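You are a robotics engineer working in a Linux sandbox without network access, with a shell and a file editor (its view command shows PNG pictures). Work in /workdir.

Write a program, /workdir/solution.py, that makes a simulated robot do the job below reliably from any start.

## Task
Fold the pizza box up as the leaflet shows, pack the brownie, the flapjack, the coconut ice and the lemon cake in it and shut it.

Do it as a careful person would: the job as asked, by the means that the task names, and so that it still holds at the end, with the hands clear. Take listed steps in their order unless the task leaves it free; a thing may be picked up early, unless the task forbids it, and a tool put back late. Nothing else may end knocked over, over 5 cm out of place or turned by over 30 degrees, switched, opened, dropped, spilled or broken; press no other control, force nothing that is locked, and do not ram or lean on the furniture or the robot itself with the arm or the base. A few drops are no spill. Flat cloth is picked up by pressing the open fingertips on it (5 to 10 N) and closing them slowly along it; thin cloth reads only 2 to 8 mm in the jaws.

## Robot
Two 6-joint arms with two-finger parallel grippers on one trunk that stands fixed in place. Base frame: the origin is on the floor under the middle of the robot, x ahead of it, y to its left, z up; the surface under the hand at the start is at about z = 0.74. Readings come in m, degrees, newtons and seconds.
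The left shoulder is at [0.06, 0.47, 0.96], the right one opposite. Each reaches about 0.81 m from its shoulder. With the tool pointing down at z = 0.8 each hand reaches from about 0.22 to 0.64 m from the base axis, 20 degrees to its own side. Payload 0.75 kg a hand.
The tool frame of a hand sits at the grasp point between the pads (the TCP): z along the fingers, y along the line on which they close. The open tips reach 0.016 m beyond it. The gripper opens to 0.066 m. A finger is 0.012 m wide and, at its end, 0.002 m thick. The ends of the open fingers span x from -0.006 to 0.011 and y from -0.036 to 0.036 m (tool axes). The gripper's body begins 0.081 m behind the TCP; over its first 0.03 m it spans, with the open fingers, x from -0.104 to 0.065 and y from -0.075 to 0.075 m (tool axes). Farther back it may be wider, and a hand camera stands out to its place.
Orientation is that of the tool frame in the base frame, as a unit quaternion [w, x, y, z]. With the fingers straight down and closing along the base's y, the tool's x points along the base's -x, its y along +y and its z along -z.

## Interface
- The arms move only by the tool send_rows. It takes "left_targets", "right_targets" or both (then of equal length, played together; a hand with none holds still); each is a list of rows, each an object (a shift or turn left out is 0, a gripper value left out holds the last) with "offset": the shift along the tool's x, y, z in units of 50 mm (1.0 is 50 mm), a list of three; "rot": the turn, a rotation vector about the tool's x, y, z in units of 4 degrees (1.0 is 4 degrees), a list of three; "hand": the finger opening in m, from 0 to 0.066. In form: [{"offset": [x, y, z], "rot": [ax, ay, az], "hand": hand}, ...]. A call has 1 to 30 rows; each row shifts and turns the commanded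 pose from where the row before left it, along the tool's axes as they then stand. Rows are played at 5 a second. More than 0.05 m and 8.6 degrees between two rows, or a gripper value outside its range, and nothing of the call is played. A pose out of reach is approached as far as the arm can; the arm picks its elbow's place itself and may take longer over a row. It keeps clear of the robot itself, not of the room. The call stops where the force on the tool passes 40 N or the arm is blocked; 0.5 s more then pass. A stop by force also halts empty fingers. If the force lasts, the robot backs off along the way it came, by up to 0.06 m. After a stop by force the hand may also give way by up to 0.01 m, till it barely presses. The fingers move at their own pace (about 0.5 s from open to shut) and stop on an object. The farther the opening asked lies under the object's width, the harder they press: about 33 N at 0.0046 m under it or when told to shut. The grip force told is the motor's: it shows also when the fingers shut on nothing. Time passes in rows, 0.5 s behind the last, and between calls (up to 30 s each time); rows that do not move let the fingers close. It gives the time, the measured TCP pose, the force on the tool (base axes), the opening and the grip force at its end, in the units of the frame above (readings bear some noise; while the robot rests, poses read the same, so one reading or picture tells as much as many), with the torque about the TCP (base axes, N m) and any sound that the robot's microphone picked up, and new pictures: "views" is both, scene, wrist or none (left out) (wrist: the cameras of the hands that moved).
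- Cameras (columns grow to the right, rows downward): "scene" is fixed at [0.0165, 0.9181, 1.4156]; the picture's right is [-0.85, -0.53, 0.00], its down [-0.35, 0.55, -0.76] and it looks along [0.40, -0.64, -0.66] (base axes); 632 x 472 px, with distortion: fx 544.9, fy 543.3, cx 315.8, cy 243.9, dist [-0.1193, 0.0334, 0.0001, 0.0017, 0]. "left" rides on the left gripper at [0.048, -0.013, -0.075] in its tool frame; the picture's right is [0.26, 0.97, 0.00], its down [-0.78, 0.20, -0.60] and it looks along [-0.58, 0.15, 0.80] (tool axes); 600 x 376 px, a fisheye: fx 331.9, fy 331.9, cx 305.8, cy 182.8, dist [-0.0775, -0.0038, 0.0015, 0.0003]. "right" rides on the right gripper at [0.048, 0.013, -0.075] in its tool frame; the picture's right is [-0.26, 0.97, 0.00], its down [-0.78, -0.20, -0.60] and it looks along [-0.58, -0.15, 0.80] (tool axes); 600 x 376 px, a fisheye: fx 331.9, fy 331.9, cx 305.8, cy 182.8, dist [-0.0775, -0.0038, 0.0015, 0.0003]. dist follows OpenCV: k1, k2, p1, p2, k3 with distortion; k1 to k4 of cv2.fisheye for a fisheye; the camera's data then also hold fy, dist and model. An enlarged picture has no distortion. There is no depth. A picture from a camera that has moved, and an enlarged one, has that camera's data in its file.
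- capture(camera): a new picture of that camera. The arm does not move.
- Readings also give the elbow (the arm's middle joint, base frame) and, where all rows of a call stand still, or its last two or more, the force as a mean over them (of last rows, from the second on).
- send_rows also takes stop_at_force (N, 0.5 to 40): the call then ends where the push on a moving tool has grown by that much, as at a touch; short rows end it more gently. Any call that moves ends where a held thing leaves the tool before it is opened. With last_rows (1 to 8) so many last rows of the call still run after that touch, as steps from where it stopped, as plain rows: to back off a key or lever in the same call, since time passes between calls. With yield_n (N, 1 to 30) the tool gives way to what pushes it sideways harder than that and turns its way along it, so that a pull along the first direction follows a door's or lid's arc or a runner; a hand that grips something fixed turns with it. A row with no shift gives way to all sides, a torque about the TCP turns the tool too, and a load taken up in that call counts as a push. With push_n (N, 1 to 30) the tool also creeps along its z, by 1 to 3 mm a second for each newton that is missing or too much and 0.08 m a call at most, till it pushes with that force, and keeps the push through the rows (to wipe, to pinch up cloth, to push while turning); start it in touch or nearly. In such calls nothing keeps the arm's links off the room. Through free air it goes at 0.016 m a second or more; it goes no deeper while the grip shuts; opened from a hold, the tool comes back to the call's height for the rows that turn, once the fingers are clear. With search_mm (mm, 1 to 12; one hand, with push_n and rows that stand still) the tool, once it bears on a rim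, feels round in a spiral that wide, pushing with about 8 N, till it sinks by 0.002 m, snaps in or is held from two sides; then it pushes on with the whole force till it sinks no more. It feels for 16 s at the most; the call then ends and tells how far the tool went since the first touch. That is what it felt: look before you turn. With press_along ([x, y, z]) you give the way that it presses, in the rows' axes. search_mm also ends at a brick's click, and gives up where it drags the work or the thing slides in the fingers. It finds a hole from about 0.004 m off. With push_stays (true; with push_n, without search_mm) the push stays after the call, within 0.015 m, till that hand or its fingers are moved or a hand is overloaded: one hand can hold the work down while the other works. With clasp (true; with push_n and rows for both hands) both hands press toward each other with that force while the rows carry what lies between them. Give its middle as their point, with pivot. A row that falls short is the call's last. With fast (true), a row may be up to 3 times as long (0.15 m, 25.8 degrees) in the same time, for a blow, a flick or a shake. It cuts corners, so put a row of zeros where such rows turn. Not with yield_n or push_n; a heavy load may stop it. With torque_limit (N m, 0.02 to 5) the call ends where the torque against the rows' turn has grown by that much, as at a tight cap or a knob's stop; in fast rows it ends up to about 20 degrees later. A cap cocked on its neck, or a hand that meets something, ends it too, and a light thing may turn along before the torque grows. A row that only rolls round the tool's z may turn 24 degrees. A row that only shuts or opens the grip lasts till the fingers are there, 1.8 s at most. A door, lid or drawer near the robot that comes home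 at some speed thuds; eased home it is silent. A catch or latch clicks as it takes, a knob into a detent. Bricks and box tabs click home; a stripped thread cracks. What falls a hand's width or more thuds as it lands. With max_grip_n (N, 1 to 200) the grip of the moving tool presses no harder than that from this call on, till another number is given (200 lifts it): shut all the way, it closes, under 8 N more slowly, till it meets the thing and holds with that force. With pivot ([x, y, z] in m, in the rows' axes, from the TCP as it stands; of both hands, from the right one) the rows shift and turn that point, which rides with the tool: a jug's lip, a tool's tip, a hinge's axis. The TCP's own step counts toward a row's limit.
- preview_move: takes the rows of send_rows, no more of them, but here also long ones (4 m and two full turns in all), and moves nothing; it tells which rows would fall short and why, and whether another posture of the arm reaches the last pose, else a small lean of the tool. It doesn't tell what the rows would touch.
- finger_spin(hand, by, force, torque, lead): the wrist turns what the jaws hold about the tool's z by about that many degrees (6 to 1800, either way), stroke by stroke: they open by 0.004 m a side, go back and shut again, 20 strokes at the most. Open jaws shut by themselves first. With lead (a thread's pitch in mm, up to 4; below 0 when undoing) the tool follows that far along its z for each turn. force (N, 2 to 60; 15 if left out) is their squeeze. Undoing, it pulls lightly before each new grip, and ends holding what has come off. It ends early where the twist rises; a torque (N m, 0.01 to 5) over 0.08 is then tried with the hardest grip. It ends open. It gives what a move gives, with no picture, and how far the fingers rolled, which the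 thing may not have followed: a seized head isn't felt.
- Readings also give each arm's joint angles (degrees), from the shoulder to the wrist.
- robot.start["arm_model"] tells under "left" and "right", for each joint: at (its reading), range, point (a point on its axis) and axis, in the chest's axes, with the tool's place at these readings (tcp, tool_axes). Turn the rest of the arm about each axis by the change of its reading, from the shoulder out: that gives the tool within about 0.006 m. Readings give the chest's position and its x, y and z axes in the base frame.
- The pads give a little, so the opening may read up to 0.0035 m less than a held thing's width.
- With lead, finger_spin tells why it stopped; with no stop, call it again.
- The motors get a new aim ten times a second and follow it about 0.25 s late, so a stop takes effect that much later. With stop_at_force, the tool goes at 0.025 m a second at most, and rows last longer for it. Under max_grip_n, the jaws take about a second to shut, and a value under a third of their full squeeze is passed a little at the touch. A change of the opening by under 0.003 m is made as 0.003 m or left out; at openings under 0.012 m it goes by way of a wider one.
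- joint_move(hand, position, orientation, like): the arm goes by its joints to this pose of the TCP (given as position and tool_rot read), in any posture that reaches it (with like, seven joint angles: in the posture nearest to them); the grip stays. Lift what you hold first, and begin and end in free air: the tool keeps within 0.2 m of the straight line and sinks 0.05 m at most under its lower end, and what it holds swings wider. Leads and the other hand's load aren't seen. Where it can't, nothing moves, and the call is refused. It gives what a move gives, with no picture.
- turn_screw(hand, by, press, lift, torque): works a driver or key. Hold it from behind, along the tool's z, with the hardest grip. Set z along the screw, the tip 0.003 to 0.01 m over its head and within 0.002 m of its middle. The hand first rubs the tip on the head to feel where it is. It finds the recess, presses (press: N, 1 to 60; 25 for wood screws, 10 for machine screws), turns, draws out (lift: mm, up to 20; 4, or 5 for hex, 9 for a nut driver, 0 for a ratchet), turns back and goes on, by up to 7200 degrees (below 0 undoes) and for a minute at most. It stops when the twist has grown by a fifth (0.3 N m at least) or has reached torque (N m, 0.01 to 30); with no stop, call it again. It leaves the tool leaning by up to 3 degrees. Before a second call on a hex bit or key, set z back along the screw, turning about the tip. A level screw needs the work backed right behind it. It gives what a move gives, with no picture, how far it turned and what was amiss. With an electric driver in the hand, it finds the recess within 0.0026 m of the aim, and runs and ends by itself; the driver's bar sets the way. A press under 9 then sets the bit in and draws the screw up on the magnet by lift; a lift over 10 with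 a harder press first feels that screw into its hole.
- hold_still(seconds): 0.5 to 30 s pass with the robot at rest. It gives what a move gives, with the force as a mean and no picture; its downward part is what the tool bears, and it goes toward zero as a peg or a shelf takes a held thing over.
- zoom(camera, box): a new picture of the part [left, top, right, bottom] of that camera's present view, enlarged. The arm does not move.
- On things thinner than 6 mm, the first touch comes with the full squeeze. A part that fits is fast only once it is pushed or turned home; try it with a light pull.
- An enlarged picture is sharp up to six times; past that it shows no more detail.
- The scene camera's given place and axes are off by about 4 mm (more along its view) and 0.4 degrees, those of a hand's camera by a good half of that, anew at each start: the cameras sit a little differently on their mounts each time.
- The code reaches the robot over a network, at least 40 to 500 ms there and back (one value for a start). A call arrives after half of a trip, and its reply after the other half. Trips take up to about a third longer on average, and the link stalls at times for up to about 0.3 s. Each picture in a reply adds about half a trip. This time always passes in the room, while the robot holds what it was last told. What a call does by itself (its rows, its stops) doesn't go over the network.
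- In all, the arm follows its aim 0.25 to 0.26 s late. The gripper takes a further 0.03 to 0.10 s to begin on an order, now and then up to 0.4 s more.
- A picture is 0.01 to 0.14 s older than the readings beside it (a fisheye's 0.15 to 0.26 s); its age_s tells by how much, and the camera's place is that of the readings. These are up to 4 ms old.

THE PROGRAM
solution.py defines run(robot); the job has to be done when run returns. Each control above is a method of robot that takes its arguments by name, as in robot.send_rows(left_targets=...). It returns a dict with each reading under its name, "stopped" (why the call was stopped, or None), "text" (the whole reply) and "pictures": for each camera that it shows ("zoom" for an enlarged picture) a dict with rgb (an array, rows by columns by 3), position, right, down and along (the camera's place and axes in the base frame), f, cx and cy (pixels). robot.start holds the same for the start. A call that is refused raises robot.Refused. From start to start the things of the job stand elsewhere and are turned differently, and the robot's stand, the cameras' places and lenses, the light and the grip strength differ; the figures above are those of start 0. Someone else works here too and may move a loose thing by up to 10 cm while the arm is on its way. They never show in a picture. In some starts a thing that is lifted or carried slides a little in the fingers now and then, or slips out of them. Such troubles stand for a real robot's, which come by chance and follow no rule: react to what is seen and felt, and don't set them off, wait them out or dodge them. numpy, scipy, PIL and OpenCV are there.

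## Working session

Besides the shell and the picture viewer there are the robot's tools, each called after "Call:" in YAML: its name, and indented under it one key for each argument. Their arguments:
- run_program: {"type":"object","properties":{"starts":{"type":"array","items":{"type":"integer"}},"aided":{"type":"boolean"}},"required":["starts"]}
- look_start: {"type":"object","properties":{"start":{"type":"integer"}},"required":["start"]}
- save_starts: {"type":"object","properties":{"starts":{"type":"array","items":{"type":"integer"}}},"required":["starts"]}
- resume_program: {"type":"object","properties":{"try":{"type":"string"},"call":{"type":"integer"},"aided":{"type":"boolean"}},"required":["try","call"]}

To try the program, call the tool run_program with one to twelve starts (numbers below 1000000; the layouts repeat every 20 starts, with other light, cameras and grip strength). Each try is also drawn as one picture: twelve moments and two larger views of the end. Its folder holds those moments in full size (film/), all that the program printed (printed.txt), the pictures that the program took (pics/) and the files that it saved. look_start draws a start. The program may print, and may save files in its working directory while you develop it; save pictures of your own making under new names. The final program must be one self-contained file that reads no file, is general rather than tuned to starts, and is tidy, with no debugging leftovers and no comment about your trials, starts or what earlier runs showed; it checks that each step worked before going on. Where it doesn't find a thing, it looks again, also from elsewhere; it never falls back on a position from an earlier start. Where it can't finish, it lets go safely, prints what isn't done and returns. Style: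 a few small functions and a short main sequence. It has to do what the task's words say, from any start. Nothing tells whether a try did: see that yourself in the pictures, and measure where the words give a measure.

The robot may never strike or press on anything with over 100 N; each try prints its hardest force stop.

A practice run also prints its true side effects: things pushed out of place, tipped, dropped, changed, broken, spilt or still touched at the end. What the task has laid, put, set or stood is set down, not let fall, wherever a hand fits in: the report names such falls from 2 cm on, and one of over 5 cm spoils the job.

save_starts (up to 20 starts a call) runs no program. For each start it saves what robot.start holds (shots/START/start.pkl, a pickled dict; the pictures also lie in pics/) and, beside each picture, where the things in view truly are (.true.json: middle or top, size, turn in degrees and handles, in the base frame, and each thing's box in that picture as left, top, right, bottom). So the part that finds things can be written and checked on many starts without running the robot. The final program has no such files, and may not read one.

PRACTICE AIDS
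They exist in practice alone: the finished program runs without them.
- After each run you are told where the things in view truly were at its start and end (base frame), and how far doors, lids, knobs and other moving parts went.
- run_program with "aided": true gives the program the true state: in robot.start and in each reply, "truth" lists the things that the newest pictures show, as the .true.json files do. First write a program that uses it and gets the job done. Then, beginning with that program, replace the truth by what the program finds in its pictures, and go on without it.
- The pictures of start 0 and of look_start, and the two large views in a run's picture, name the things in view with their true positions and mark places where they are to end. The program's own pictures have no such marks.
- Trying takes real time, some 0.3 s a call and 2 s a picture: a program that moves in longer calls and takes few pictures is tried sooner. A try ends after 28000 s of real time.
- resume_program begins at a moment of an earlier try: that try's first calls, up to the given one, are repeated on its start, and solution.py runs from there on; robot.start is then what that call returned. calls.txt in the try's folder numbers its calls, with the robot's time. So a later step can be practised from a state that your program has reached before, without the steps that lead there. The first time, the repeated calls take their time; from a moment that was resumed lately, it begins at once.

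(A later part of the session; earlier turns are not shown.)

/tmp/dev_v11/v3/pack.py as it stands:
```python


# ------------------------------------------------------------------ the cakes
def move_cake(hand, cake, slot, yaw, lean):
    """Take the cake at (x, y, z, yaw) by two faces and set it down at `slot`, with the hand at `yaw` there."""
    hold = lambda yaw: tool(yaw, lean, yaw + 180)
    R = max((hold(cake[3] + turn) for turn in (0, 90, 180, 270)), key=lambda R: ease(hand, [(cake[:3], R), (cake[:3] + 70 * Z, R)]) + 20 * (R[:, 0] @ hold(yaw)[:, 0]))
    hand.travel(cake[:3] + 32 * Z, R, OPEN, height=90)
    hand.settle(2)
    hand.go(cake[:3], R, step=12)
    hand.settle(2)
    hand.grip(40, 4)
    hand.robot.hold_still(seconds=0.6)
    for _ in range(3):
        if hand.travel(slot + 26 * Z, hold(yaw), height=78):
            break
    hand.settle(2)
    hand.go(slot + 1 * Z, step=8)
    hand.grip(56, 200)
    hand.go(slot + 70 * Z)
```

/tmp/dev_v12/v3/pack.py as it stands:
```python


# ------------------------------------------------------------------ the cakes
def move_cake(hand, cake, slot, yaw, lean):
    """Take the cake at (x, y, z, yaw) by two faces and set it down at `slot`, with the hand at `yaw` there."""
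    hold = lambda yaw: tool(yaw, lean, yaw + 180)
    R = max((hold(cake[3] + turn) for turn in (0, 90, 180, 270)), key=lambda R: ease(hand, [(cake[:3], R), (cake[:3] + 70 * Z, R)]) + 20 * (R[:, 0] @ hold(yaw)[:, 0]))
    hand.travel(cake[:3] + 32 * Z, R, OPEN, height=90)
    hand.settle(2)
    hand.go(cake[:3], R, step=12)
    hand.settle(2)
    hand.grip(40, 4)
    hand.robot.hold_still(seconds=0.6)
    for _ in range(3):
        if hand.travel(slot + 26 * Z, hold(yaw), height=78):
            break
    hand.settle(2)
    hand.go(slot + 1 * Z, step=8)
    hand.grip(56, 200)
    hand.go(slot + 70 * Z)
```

View /workdir/tmp/a.png

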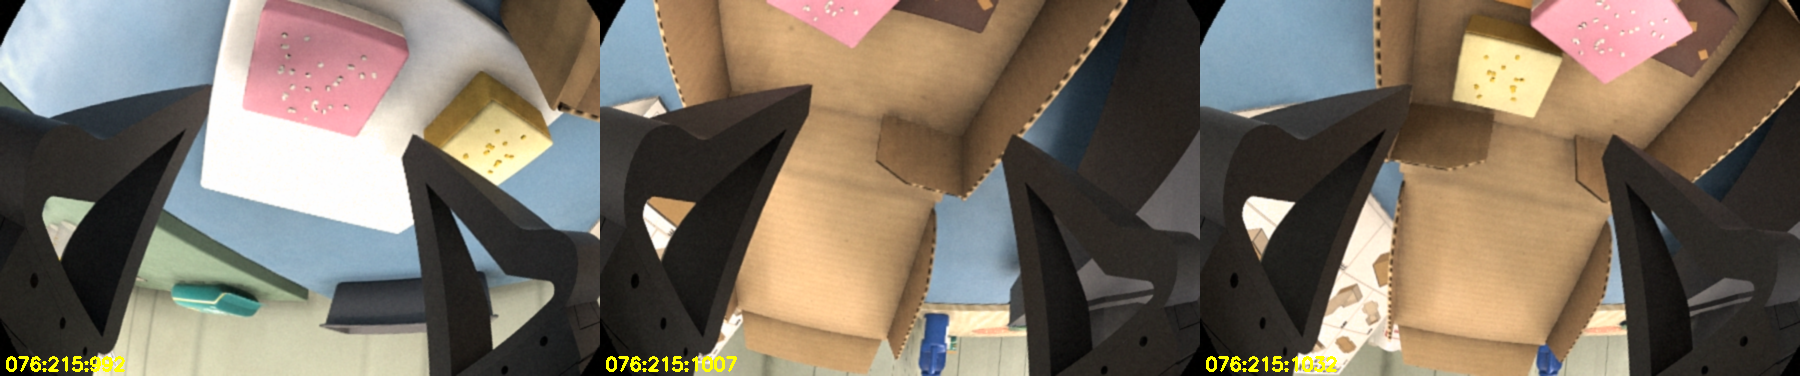

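```bash
cd /workdir && cat mk.sh && wc -l dev/*.py && cat dev/pack.py
```

```text
#!/bin/bash
# mk.sh [extra dev files]: the program, plus e.g. "dbg e1"
cd /workdir; out=""; for f in arm see cake cal room ops lid pack main "$@"; do out="$out dev/$f.py"; done; cat $out > solution.py; python3 -m py_compile solution.py; date
  301 dev/arm.py
   46 dev/cake.py
   68 dev/cal.py
  166 dev/dbg.py
    1 dev/e1.py
   19 dev/e_id.py
    7 dev/e_loc.py
   16 dev/e_run.py
   37 dev/e_s1.py
  134 dev/lid.py
   38 dev/main.py
  371 dev/ops.py
  157 dev/pack.py
  181 dev/room.py
  255 dev/see.py
 1797 total
# ------------------------------------------------------------------ the cakes
SLOTS = ((33, 31), (-33, 31), (33, -29), (-33, -29))
INSIDE = (0, 60)
SHUT_ON_CAKE = 36
QUARTERS = vec(90, 0, 180, -90)
LOOKOUTS = ((330, -170, 0), (400, -300, 60), (420, -100, -70), (260, -260, 0), (300, -40, -50), (300, -360, 50))


def survey(bench):
    """Calibrate the arms on the flat blank, find the cakes and map the table."""
    bench.right.park()
    bench.box, views = calibrate([bench.left, bench.right])
    for view in views:
        view.develop()
    for i, (x, y, yaw) in enumerate(LOOKOUTS):
        with suppress(Stopped):
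            bench.right.travel(vec(x, y, 220), tool(yaw), OPEN)
        views.append(bench.right.look())
        if i >= 2:
            bench.cakes, match = find_cakes([view for view in views if view.hand is bench.right])
            if match > 0.55 - 0.06 * i:
                bench.table = Table(views, bench.box, bench.cakes.values())
                bench.left.table_end = bench.right.table_end = np.interp(bench.box.place[1], YS, bench.table.far)
                return
    raise Trouble('the cakes are not to be seen clearly')


def cake_grips(hand, cake, lean):
    """The four ways to stand at a cake at (x, y, z, yaw) with the fingers on two of its faces."""
    return {(hand, lean, i): [(hand, [(vec(*cake[:2], z), tool(yaw, lean, yaw + 180), OPEN, FREE) for z in (80, cake[2])])]
            for i, yaw in enumerate(cake[3] + QUARTERS)}


def transfers(bench, cake, slot):
    """The ways to set a cake down in a slot, for the hands and leans that can also pick it up."""
    reach = {(hand, lean): bench.room(cake_grips(hand, cake, lean)) for hand in (bench.right, bench.left) for lean in (24, 12, 30)}
    return {key: way for (hand, lean), room in reach.items() if room >= min(3, max(reach.values()))
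            for key, way in cake_grips(hand, np.r_[bench.box.at(*slot, 3 + THICK / 2), bench.box.place[2]], lean).items()}


def make_room(bench, slots):
    """While the box is empty, slide it to where every cake can be set down in the preferred way."""
    preferred = lambda name: next(iter(transfers(bench, bench.cakes[name], slots[name]).values()))
    try:
        bench.prepare(lambda: {0: [part for name in slots for part in preferred(name)]}, *INSIDE)
    except Stopped:
        bench.withdraw()


def spread(points, middle, yaw):
    """Half the side of the square round `middle`, turned by `yaw`, that goes through each point."""
    return abs((points - middle) @ rot(Z, yaw))[..., :2].max(-1)


def in_box(box, cake):
    return spread(cake[:3], box.at(0, 0), box.place[2]) < 62


def finger_room(bench, name, yaw):
    """How far the open fingers at a cake are from the box's walls and from the other cakes."""
    tips = bench.cakes[name][:3] + np.outer((-35, 35), vec(-sin(yaw), cos(yaw), 0))
    return np.min([abs(spread(tips, bench.box.at(0, 0), bench.box.place[2]) - 88) - 15,
                   *(spread(tips, cake[:3], cake[3]) - CAKE / 2 for other, cake in bench.cakes.items() if other != name)])


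def spot(bench, hand, name, middle, reach=150):
    """Look for a cake round `middle` and note its place; tells whether it is seen."""
    view = hand.look()
    cake, _ = find_cake([view], name, middle, reach, middle[2] - THICK / 2)
    base = 3 if in_box(bench.box, cake) else SLAB * (bench.table.off_slab(cake) < 0)
    cake, match = find_cake([view], name, cake, 15, base)
    if match > 0.25:
        bench.cakes[name] = cake
    return match > 0.25


def seek(bench, name, middle):
    """Search the slab, the box and the table round `middle` for a cake that is not where it was."""
    bench.left.park()
    for x, y, yaw in ((*(middle[:2] - (30, 60)), 60), (bench.box.place[0] - 30, -60, 90), *LOOKOUTS):
        with suppress(Stopped):
            bench.right.travel(vec(x, y, 170), tool(yaw), OPEN)
            if spot(bench, bench.right, name, middle):
                return
    raise Trouble(f'the {name} is not to be seen')


def holds_cake(hand):
    return hand.gap < 52 and (hand.gap > SHUT_ON_CAKE + 0.5 or hand.squeeze > 2)


def take(bench, hand, lean, name):
    """Line the hand up over a cake, checking by eye, and grip it gently; returns the pose in which it was gripped."""
    cake = bench.cakes[name]
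    rooms = bench.rooms(cake_grips(hand, cake, lean), bench.box.place[None])[:, 0]
    yaw = cake[3] + QUARTERS[np.minimum(rooms, [finger_room(bench, name, yaw) for yaw in cake[3] + QUARTERS]).argmax()]
    hand.travel(cake[:3] + 28 * Z, tool(yaw, lean, yaw + 180), OPEN)
    for _ in range(4):
        hand.settle(2)
        aimed = cake
        if not spot(bench, hand, name, aimed):
            seek(bench, name, aimed)
            break
        cake = bench.cakes[name]
        shift, turn = norm(cake[:2] - aimed[:2]), (cake[3] - yaw + 45) % 90 - 45
        if shift > 25:
            break
        p, R, yaw = cake[:3], tool(yaw + turn, lean, yaw + turn + 180), yaw + turn
        hand.go(p + 28 * Z, R)
        if shift < 6 and abs(turn) < 8:
            hand.go(p, R, step=12)
            hand.grip(SHUT_ON_CAKE, 4)
            hand.play([(hand.aim, None, FREE)] * 2)
            if holds_cake(hand):
                return p, R
            break
    raise Stopped(f'the {name} is not in the fingers')


def release(hand, p, R):
    hand.go(p + Z, R, step=8)
    hand.grip(56, 200)
    hand.go(p + 30 * Z, R)


def pack_cake(bench, name, slot):
    box = bench.box
    options = lambda: transfers(bench, bench.cakes[name], slot)

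    def done():
        bench.inspect(*INSIDE)
        cake = bench.cakes[name]
        return in_box(box, cake) and spread(cake[:3], box.at(*slot), box.place[2]) < 20 + 10 * bench.stops

    def step():
        hand, lean, i = bench.prepare(options, *INSIDE)
        p, R = options()[hand, lean, i][0][1][1][:2]
        hand.other.park()
        source = take(bench, hand, lean, name)
        try:
            hand.travel(p + 64 * Z, R, height=78)
            hand.settle(2)
        except Stopped:
            hand.travel(source[0] + 20 * Z, source[1], height=78)
            release(hand, *source)
            raise
        if not holds_cake(hand):
            seek(bench, name, (p + source[0]) / 2)
            return
        release(hand, p, R)
        bench.cakes[name] = np.r_[p, box.place[2]]
        hand.go(p + 85 * Z + 38 * R[:, 0], R, OPEN)
        spot(bench, hand, name, p, 40)

    bench.persist(f'the {name} is not in the box', done, step, 6)
```

```bash
cd /workdir && cat dev/arm.py dev/lid.py
```

```text
"""Fold the pizza box, pack the four cakes and shut it.

Lengths are in mm and angles in degrees. The world frame is the base frame with z = 0 on the table.
The box frame has its origin in the middle of the box's floor, v toward the lid and u across.
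"""
import re
from contextlib import suppress
from itertools import cycle

import cv2
import numpy as np
from scipy import ndimage
from scipy.optimize import least_squares
from scipy.spatial.transform import Rotation

X, Y, Z = np.eye(3)
TABLE = 740.0
DOWN = np.diag([-1.0, 1.0, -1.0])
OPEN = 66.0


class Trouble(Exception):
    """A step that cannot be done."""


class Stopped(Trouble):
    """A move that was cut short."""


def rot(axis, degrees=1.0):
    return Rotation.from_rotvec(np.multiply.outer(degrees, axis), degrees=True).as_matrix()


def rotvec(R):
    return Rotation.from_matrix(R).as_rotvec(degrees=True)


def sin(degrees):
    return np.sin(np.radians(degrees))


def cos(degrees):
    return np.cos(np.radians(degrees))


def atan(y, x):
    return np.degrees(np.arctan2(y, x))


def norm(v):
    return np.linalg.norm(v, axis=-1)


def vec(*values):
    return np.array(values, float)


# ------------------------------------------------------------------ arms
UPPER, FORE, WRIST, REACH = np.hypot(60, 300), 300.0, 199.7, 600.0
TIP = vec(2.5, 0, 16)
FLANGE = np.array([[0, 0, 1], [0, 1, 0], [-1, 0, 0.0]])
LIMITS = np.array([[-175, 175], [-102, 68], [24, 176], [-172, 172], [8, 124], [-172, 172.0]])
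NEUTRAL = vec(0, 0, 90, 0, 60, 0)
STIFFNESS = vec(68, 280, 215, 74, 130, 22)
SAG = vec(0, 2.3, 2.0, 5, 4, 0)


def tool(yaw, lean=0, toward=0):
    """Fingers down, turned by `yaw`, with the wrist leaning toward the compass direction `toward`."""
    return rot(vec(-sin(toward), cos(toward), 0), lean) @ rot(Z, yaw) @ DOWN


def shoulder(side):
    return vec(60, 470 * side, 960 - TABLE)


def kinematics(side, q):
    """The point between the fingertips, the tool's axes, and each joint's axis and place."""
    p, R, joints = shoulder(side), np.eye(3), []
    links = (0 * X, vec(60, 0, 300), 0 * X, FORE * X, 0 * X, WRIST * X + FLANGE @ TIP)
    for axis, angle, link in zip((-side * Z, Y, Y, -side * X, Y, -side * X), q - vec(0, 0, 90, 0, 0, 0), links):
        joints.append((R @ axis, p))
        R = R @ rot(axis, angle)
        p = p + R @ link
    return p, R @ FLANGE, np.array(joints)


def wrist(side, p, R):
    """The wrist's place, from the shoulder."""
    return p - R @ (TIP + WRIST * Z) - shoulder(side)


def posture(side, p, R, near=NEUTRAL):
    """The joint angles that put the fingertips at p with axes R, with the wrist's rolls nearest to `near`."""
    w = wrist(side, p, R)
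    d = np.clip(norm(w), 10, UPPER + FORE - 1e-3)
    heading, rise = atan(w[..., 1], w[..., 0]), atan(w[..., 2], norm(w[..., :2]))
    a = np.degrees(np.arccos((UPPER ** 2 + d ** 2 - FORE ** 2) / (2 * UPPER * d)))
    b = np.degrees(np.arccos((FORE ** 2 + d ** 2 - UPPER ** 2) / (2 * FORE * d)))
    M = (rot(Y, rise - b) @ rot(Z, -heading) @ R @ FLANGE.T).T
    q = np.stack([-side * heading, 90 - rise - a - atan(60, 300), a + b + atan(60, 300), -side * atan(M[0, 1], -M[0, 2]),
                  atan(np.hypot(M[0, 1], M[0, 2]), M[0, 0]), -side * atan(M[1, 0], M[2, 0])], -1)
    return near + (q - near + 180) % 360 - 180


def slack(q):
    """Degrees left to the nearest joint limit or to a straight wrist."""
    return np.minimum(q - LIMITS[:, 0], LIMITS[:, 1] - q).min(-1)


def above(side, p, R, height):
    """The point over p at `height` or more, drawn toward the shoulder as far as the arm's reach requires."""
    p = vec(*p[:2], max(height, p[2]))
    x, y, z = wrist(side, p, R)
    return p - vec(x, y, 0) * max(0, 1 - np.sqrt(REACH ** 2 - z ** 2) / np.hypot(x, y))


def hull(gap):
    """The outermost points of a hand, from its fingertips' middle in tool axes."""
    half = [(x * (6 + 0.34 * z), gap / 2 + 2 + 0.38 * z, -z) for z in (25, 48, 66) for x in (1, -1)]
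    half += [(16, 75, -88), (-20, 75, -88), (16, 75, -114), (-20, 75, -114),
             (63, 28, -86), (63, 28, -110), (-110, 22, -105), (-114, 22, -150), (0, 35, -216)]
    return np.array(half + [(x, -y, z) for x, y, z in half])


def push(force, lever=0 * X):
    """The load of a force (N) that the hand is to exert at `lever` from the fingertips' middle."""
    return np.r_[force, np.cross(lever, force) / 1000]


FREE = push(0 * X)


class Hand:
    """One arm, commanded in true poses: joint offsets, sag, friction and softness are allowed for.

    A waypoint is (fingertips' middle, tool axes, opening, load), with the load as `push` gives it."""

    def __init__(self, robot, name):
        self.robot, self.name, self.side = robot, name, 1 if name == 'left' else -1
        self.offsets, self.mount_error, self.gains = np.zeros(6), np.zeros(6), np.ones(3)
        self.opening, self.parked, self.height, self.other, self.table_end = OPEN, False, 110, None, 1000
        self.read(robot.start)
        picture, (p, R, _) = robot.start['pictures'][name], kinematics(self.side, self.q)
        axes = np.transpose([picture['right'], picture['down'], picture['along']])
        self.mount = (R.T @ (1000 * np.array(picture['position']) - TABLE * Z - p),
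                      R.T @ Rotation.from_matrix(axes).as_matrix())
        self.sync()

    def read(self, reply):
        get = lambda key: np.array(reply[f'{self.name}_{key}'])
        R = Rotation.from_quat(get('tool_rot'), scalar_first=True).as_matrix()
        self.q = posture(self.side, 1000 * get('position') - TABLE * Z + R @ TIP, R, np.delete(get('joint angles'), 2))
        self.reply, self.force, self.moment = reply, get('ft_force'), get('moment')
        self.gap, self.squeeze = 1000 * get('opening'), get('gripper_force')

    def sync(self):
        """Command the pose that the arm is in, so that the rows have a known pose to count from."""
        self.aim, self.target, self.load, self.lead, self.trim = self.q, self.q, FREE, np.zeros(6), np.zeros(6)
        self.sent = self.q + self.give(self.q, FREE)[0]
        p, R, _ = kinematics(self.side, self.sent)
        try:
            self.read(self.robot.joint_move(
                hand=self.name, position=list((p - R @ TIP + TABLE * Z) / 1000), like=list(np.insert(self.sent, 2, 0)),
                orientation=list(Rotation.from_matrix(R).as_quat(scalar_first=True))))
            self.synced = True
        except self.robot.Refused:
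            self.sent, self.synced = self.q, False

    def give(self, q, load):
        """How far each joint must be commanded past q to bear the arm and the load, and the play of its friction."""
        p, R, joints = kinematics(self.side, q)
        tip, mass = (np.cross(joints[:, 0], point - joints[:, 1]) / 1000 for point in (p, p - 116 * R[:, 2]))
        bend = np.degrees(np.c_[tip, joints[:, 0]] @ load / STIFFNESS)
        return SAG * mass[:, 2] + bend, vec(0.23, 1.58 * abs(mass[1, 2]), 0.45, 0.17, 0.13, 0.3)

    def pose(self):
        return kinematics(self.side, self.q + self.offsets)[:2]

    def goal(self):
        return kinematics(self.side, self.aim + self.offsets)[:2]

    def camera(self, q, offsets, mount_error):
        p, R, _ = kinematics(self.side, q + offsets)
        return p + R @ (self.mount[0] + mount_error[:3]), R @ rot(mount_error[3:]) @ self.mount[1]

    def rows(self, q, opening, load):
        """One row to the joint angles q, or two where one would be too long."""
        give, play = self.give(q, load)
        self.lead = np.clip(self.lead + 7 * (q + self.trim - self.target), -play, play)
        self.target = q + self.trim
        p0, R0, _ = kinematics(self.side, self.sent)
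        self.aim, self.load, self.sent = q, load, q + give + self.trim + self.lead
        p1, R1, _ = kinematics(self.side, self.sent)
        shift, turn = R0.T @ (p1 - R1 @ TIP - p0 + R0 @ TIP), rotvec(R0.T @ R1)
        n = int(max(norm(shift) / 49, norm(turn) / 8.5)) + 1
        grip = {} if opening is None else {'hand': float(np.clip(opening, 0, OPEN)) / 1000}
        self.opening = self.opening if opening is None else opening
        return [{'offset': list(shift @ rot(turn, i / n) / 50 / n), 'rot': list(turn / 4 / n), **grip} for i in range(n)]

    def steps(self, waypoints, step):
        """Joint angles, opening and load for each row along straight lines through the waypoints."""
        q, p0, R0, g0, f0 = self.aim + self.offsets, *self.goal(), self.opening, self.load
        for p, R, g, f in waypoints:
            r, t = rotvec(R @ R0.T), 0
            dt = full = 1 / np.ceil(max(norm(p - p0) / step, norm(r) / 7.6, norm(f - f0) / 3.5, 0.1))
            while t < 1 - 1e-6:
                s = min(1, t + dt)
                then = posture(self.side, p0 + s * (p - p0), rot(r, s) @ R0, q)
                if slack(then - self.offsets) < min(0, slack(q - self.offsets) - 0.5):
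                    raise Stopped(f'the {self.name} arm cannot reach far enough')
                if abs(then - q).max() > 16:
                    dt /= 2
                    continue
                q, t, dt = then, s, min(full, 2 * dt)
                yield q - self.offsets, None if g is None else g0 + s * (g - g0), f0 + s * (f - f0)
            p0, R0, g0, f0 = p, R, g0 if g is None else g, f

    def play(self, steps, **options):
        """Play the steps, going on after a slip in the fingers; tells whether there was none."""
        steps, self.parked = list(steps), False
        rows = [(i, row) for i, step in enumerate(steps) for row in self.rows(*step)]
        for first in range(0, len(rows), 30):
            owners, targets = zip(*rows[first:first + 30])
            reply = self.robot.send_rows(**{self.name + '_targets': list(targets)}, **options)
            self.read(reply)
            if reply['stopped'] or 'out of reach' in reply['text']:
                self.sync()
                if f'{self.other.name} hand' in (reply['stopped'] or ''):
                    self.other.read(reply)
                    self.other.sync()
                slip = re.search(r'(?:row (\d+).*)?held thing left', reply['stopped'] or '')
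                if not slip:
                    raise Stopped(f'the {self.name} arm was held up')
                self.play(steps[owners[int(slip[1] or 0) - 1]:], **options)
                return False
        if norm(self.load[:3]) > 12 and norm(self.force) < 4:
            self.sync()
            raise Stopped(f'the {self.name} hand presses on nothing')
        return True

    def move(self, *waypoints, step=35, **options):
        return self.play(self.steps(waypoints, step), **options)

    def go(self, p, R=None, opening=None, load=FREE, **options):
        return self.move((p, self.goal()[1] if R is None else R, opening, load), **options)

    def grip(self, opening, newtons):
        return self.play([(self.aim, opening, self.load)], max_grip_n=newtons)

    def travel(self, p, R, opening=None, height=None):
        """Go up, swing across above the work by the joints, and go down to p."""
        (here, attitude), height = self.goal(), height or self.height
        rises = [(above(self.side, here, attitude, z), attitude, None, FREE) for z in (min(110, height), height) if here[2] < z - 5]
        steps = list(self.steps(rises, 40))
        start = (steps[-1][0] if steps else self.aim) + self.offsets
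        end = posture(self.side, above(self.side, p, R, height), R)
        if slack(end - self.offsets) < 0:
            raise Stopped(f'the {self.name} arm cannot reach far enough')
        way = [kinematics(self.side, q) for q in np.linspace(start, end, 11)]
        pace = max(max(norm(a[0] - b[0]) / 42, norm(rotvec(a[1].T @ b[1])) / 7.8) for a, b in zip(way, way[1:]))
        for q in np.linspace(start, end, int(max(10 * pace, abs(end - start).max() / 16)) + 2)[1:]:
            point, axes, _ = kinematics(self.side, q)
            steps.append((posture(self.side, above(self.side, point, axes, height), axes, q) - self.offsets, opening, FREE))
        self.trim = np.zeros(6)
        self.play(steps)
        if not self.synced or norm(self.pose()[0] - self.goal()[0]) > 12:
            self.sync()
            self.play(steps[-1:])
        if p[2] < height:
            self.go(p, R)

    def park(self):
        if not self.parked:
            self.travel(vec(280, 410 * self.side, 240 + 30 * self.side), tool(0), OPEN, max(140, self.height, self.goal()[0][2]))
            self.parked = True

    def retreat(self):
        """Ease the grip, and draw back and up out of whatever the hand was doing."""
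        p, R = self.pose()
        if p[2] < 110:
            with suppress(Stopped):
                self.go(p, R)
                self.grip(min(OPEN, self.gap + 28), 200)
            with suppress(Stopped):
                self.move(*[(above(self.side, p - 15 * R[:, 2], R, z), R, None, FREE) for z in (0, 125)])

    def settle(self, tolerance=2):
        """Correct what is left between the hand and its goal."""
        for _ in range(3):
            (p, _), (goal, R) = self.pose(), self.goal()
            if norm(goal - p) < tolerance:
                return
            self.trim = self.trim + posture(self.side, goal + 0.7 * (goal - p), R, self.aim) - self.offsets - self.aim
            self.play([(self.aim, None, self.load)])

    def look(self):
        self.play([(self.aim, None, self.load)])
        return View(self.robot.capture(camera=self.name)['pictures'][self.name], self)


# ------------------------------------------------------------------ the lid
SIDE_RIM, FRONT_RIM = (-86.5, -50, 53), (0, -85, 55)


def swung(box, angle, flap=None):
    """The box with its lid swung up and over by `angle`: first the back wall stands up, then the lid comes down."""
    return box.bent({'back': min(angle, 90), 'lid': max(angle - 90, 0), 'flap': flap or box.folds['flap']})


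def astride(box, tip, lean, gap, which, opening, load=FREE):
    """The waypoint that has the finger toward the lid (which = 1) or the front (-1) at `tip`, leaning toward the lid."""
    R = tool(box.place[2], lean, box.place[2] + 90)
    return tip - which * R[:, 1] * gap / 2, R, opening, load


def lift_point(box, angle, depth=26, opening=0, pull=0):
    """The hand on the flap's faces, with the lid lifted to `angle`."""
    flap = box.folds['flap']
    tip = swung(box, angle, min(flap, 126 - angle)).point('flap', 0, 316 + depth)
    return astride(box, tip, max(-36, 90 - flap - angle), 0, 0, opening, push(pull * box.axes() @ vec(0, cos(angle), sin(angle))))


def raise_lid(bench):
    """Lift the lid by its flap, with the box pinned, so that the back wall's crease holds it off the table."""
    box, left = bench.box, bench.left
    ways = lambda: [(bench.right, pin_way(box, *SIDE_RIM)), (left, [lift_point(box, angle) for angle in (0, 30, 60, 85, 106)])]

    def done():
        bench.inspect(0, 230)
        return box.folds['back'] + box.folds['lid'] > 27

    def step():
        bench.prepare(lambda: {0: ways()}, 0, 230)
        start = box.folds['back']
        left.travel(*lift_point(box, start, 110, 34)[:3])
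        pin(bench.right, pin_way(box, *SIDE_RIM), 16)
        left.move(lift_point(box, start, 26, 34))
        left.grip(0, 20)
        box.expect('back', 38, 12)
        box.expect('lid', 0, 4)
        for angle in np.linspace(start, 106, 12)[1:]:
            left.move(lift_point(box, angle, pull=3), step=25)
        bench.robot.hold_still(seconds=10)
        left.move(*[lift_point(box, angle) for angle in (95, 80, 65, 52)], step=25)
        left.grip(40, 200)
        left.move(lift_point(box, 52, 90, 40))
        unpin(bench.right)

    bench.persist('the lid is not raised', done, step, 3)


def push_way(box, angles):
    """The left hand's shut fingertips on the lid's outer face, sliding toward its crease as it comes down."""
    return [astride(box, swung(box, angle).point('lid', 0, 143 + np.interp(angle, (122, 155), (146, 75)), 0), 33, 4, -1, 0)
            for angle in angles]


def backstop_way(box):
    """From the lid round to behind the back wall."""
    return [(box.at(0, v, z), tool(box.place[2], 28, box.place[2] + 90), 0, FREE) for v, z in ((40, 105), (135, 85), (135, 32), (95, 32))]


def tuck_point(box, angle, reach, depth, z=0, newtons=0, lean=25):
    """The right hand with one fingertip on the lid and the other `reach` from its crease, `depth` below its top."""
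    slope = 180 - angle + lean
    gap = min(OPEN, depth / sin(slope))
    tip = swung(box, angle).point('lid', 0, 143 + reach - gap * cos(slope), 0) + z * Z
    return astride(box, tip, -lean, gap, 1, gap, push(box.axes() @ vec(0, newtons, 0)))


def push_lid(hand, other, box):
    """Swing the lid over from behind till its flap hangs just before the front wall.

    The other hand pins the box until the lid slants enough for the push to hold it down."""
    start = np.clip(box.folds['back'] + box.folds['lid'] - 25, 20, 50)
    way = push_way(box, np.linspace(start, 122, 10))
    hand.travel(way[0][0] + box.axes() @ vec(0, 75, 0), way[0][1], 0)
    pin(other, pin_way(box, *FRONT_RIM), 12)
    hand.move(*way, step=14)
    unpin(other)
    hand.move(*push_way(box, (130, 140, 148, 155, 159)), step=14)
    box.expect('back', 90, 3)
    box.expect('lid', 68, 5)


def tuck(hand, other, box):
    """Take the lid over, bend its flap in behind the front wall with the other hand as a backstop, and press it shut."""
    at = lambda *values: tuck_point(box, *values)
    hand.travel(*at(161, 212, 30, 60, 0, 18)[:3], height=160)
    if not hand.look().follow(box, 0, 0):
        raise Stopped('the lid is not where it was pushed')
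    hand.move(at(161, 212, 30, 45, 0, 18), at(161, 212, 30, 6, 0, 18))
    hand.settle(1.5)
    hand.move(at(161, 198, 30, 1, 0, 16), step=5, max_grip_n=12)
    other.move(*backstop_way(box)[:-1])
    other.move(backstop_way(box)[-1], step=8)
    for values in ((161, 186, 30, 0, 1), (161, 178, 31, 0, 1.5), (161, 170, 32, 0, 2), (161, 165, 32, 0, 2.5),
                   (164, 165, 32, 0, 2.5), (167, 165, 31, 0, 2.5), (170, 165, 30, 0, 2.5)):
        hand.move(at(*values), step=4)
    for values in ((170, 178, 28), (171, 190, 24), (174, 205, 20), (178, 210, 20), (180, 210, 20), (182, 210, 20)):
        hand.move(at(*values), step=5)
    other.go(other.goal()[0] + box.axes() @ vec(0, 60, 40))
    other.park()
    hand.move(at(180, 210, 20, 10), at(180, 210, 20, 100))


def shut_lid(bench):
    box, viewpoint = bench.box, (0, 120)
    ways = lambda: [(bench.left, push_way(box, (20, 60, 100, 130, 159)) + backstop_way(box)),
                    (bench.right, pin_way(box, *FRONT_RIM)),
                    (bench.right, [tuck_point(box, *values) for values in
                                   ((161, 212, 30, 60, 0, 18), (161, 198, 30, 0, 0, 16), (161, 165, 32), (180, 210, 20))])]

    def done():
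        for least in (165, 175):    # the second look is from lower down, where a lid that is just ajar shows
            bench.inspect(*viewpoint)
            if box.folds['back'] + box.folds['lid'] < least:
                return False
        return True

    def step():
        bench.prepare(lambda: {0: ways()}, *viewpoint)
        try:
            push_lid(bench.left, bench.right, box)
            tuck(bench.right, bench.left, box)
        finally:
            box.folds.update(back=88, lid=93, flap=86)
            box.doubts = {'back': 2, 'lid': 5}
            box.outcomes = [dict(back=back, lid=lid, flap=flap)
                            for back, lid, flap in ((88, 80, 30), (88, 68, 58), (60, 47, 58), (48, 40, 58), (38, 10, 58))]

    bench.persist('the lid is not shut', done, step, 4)
```

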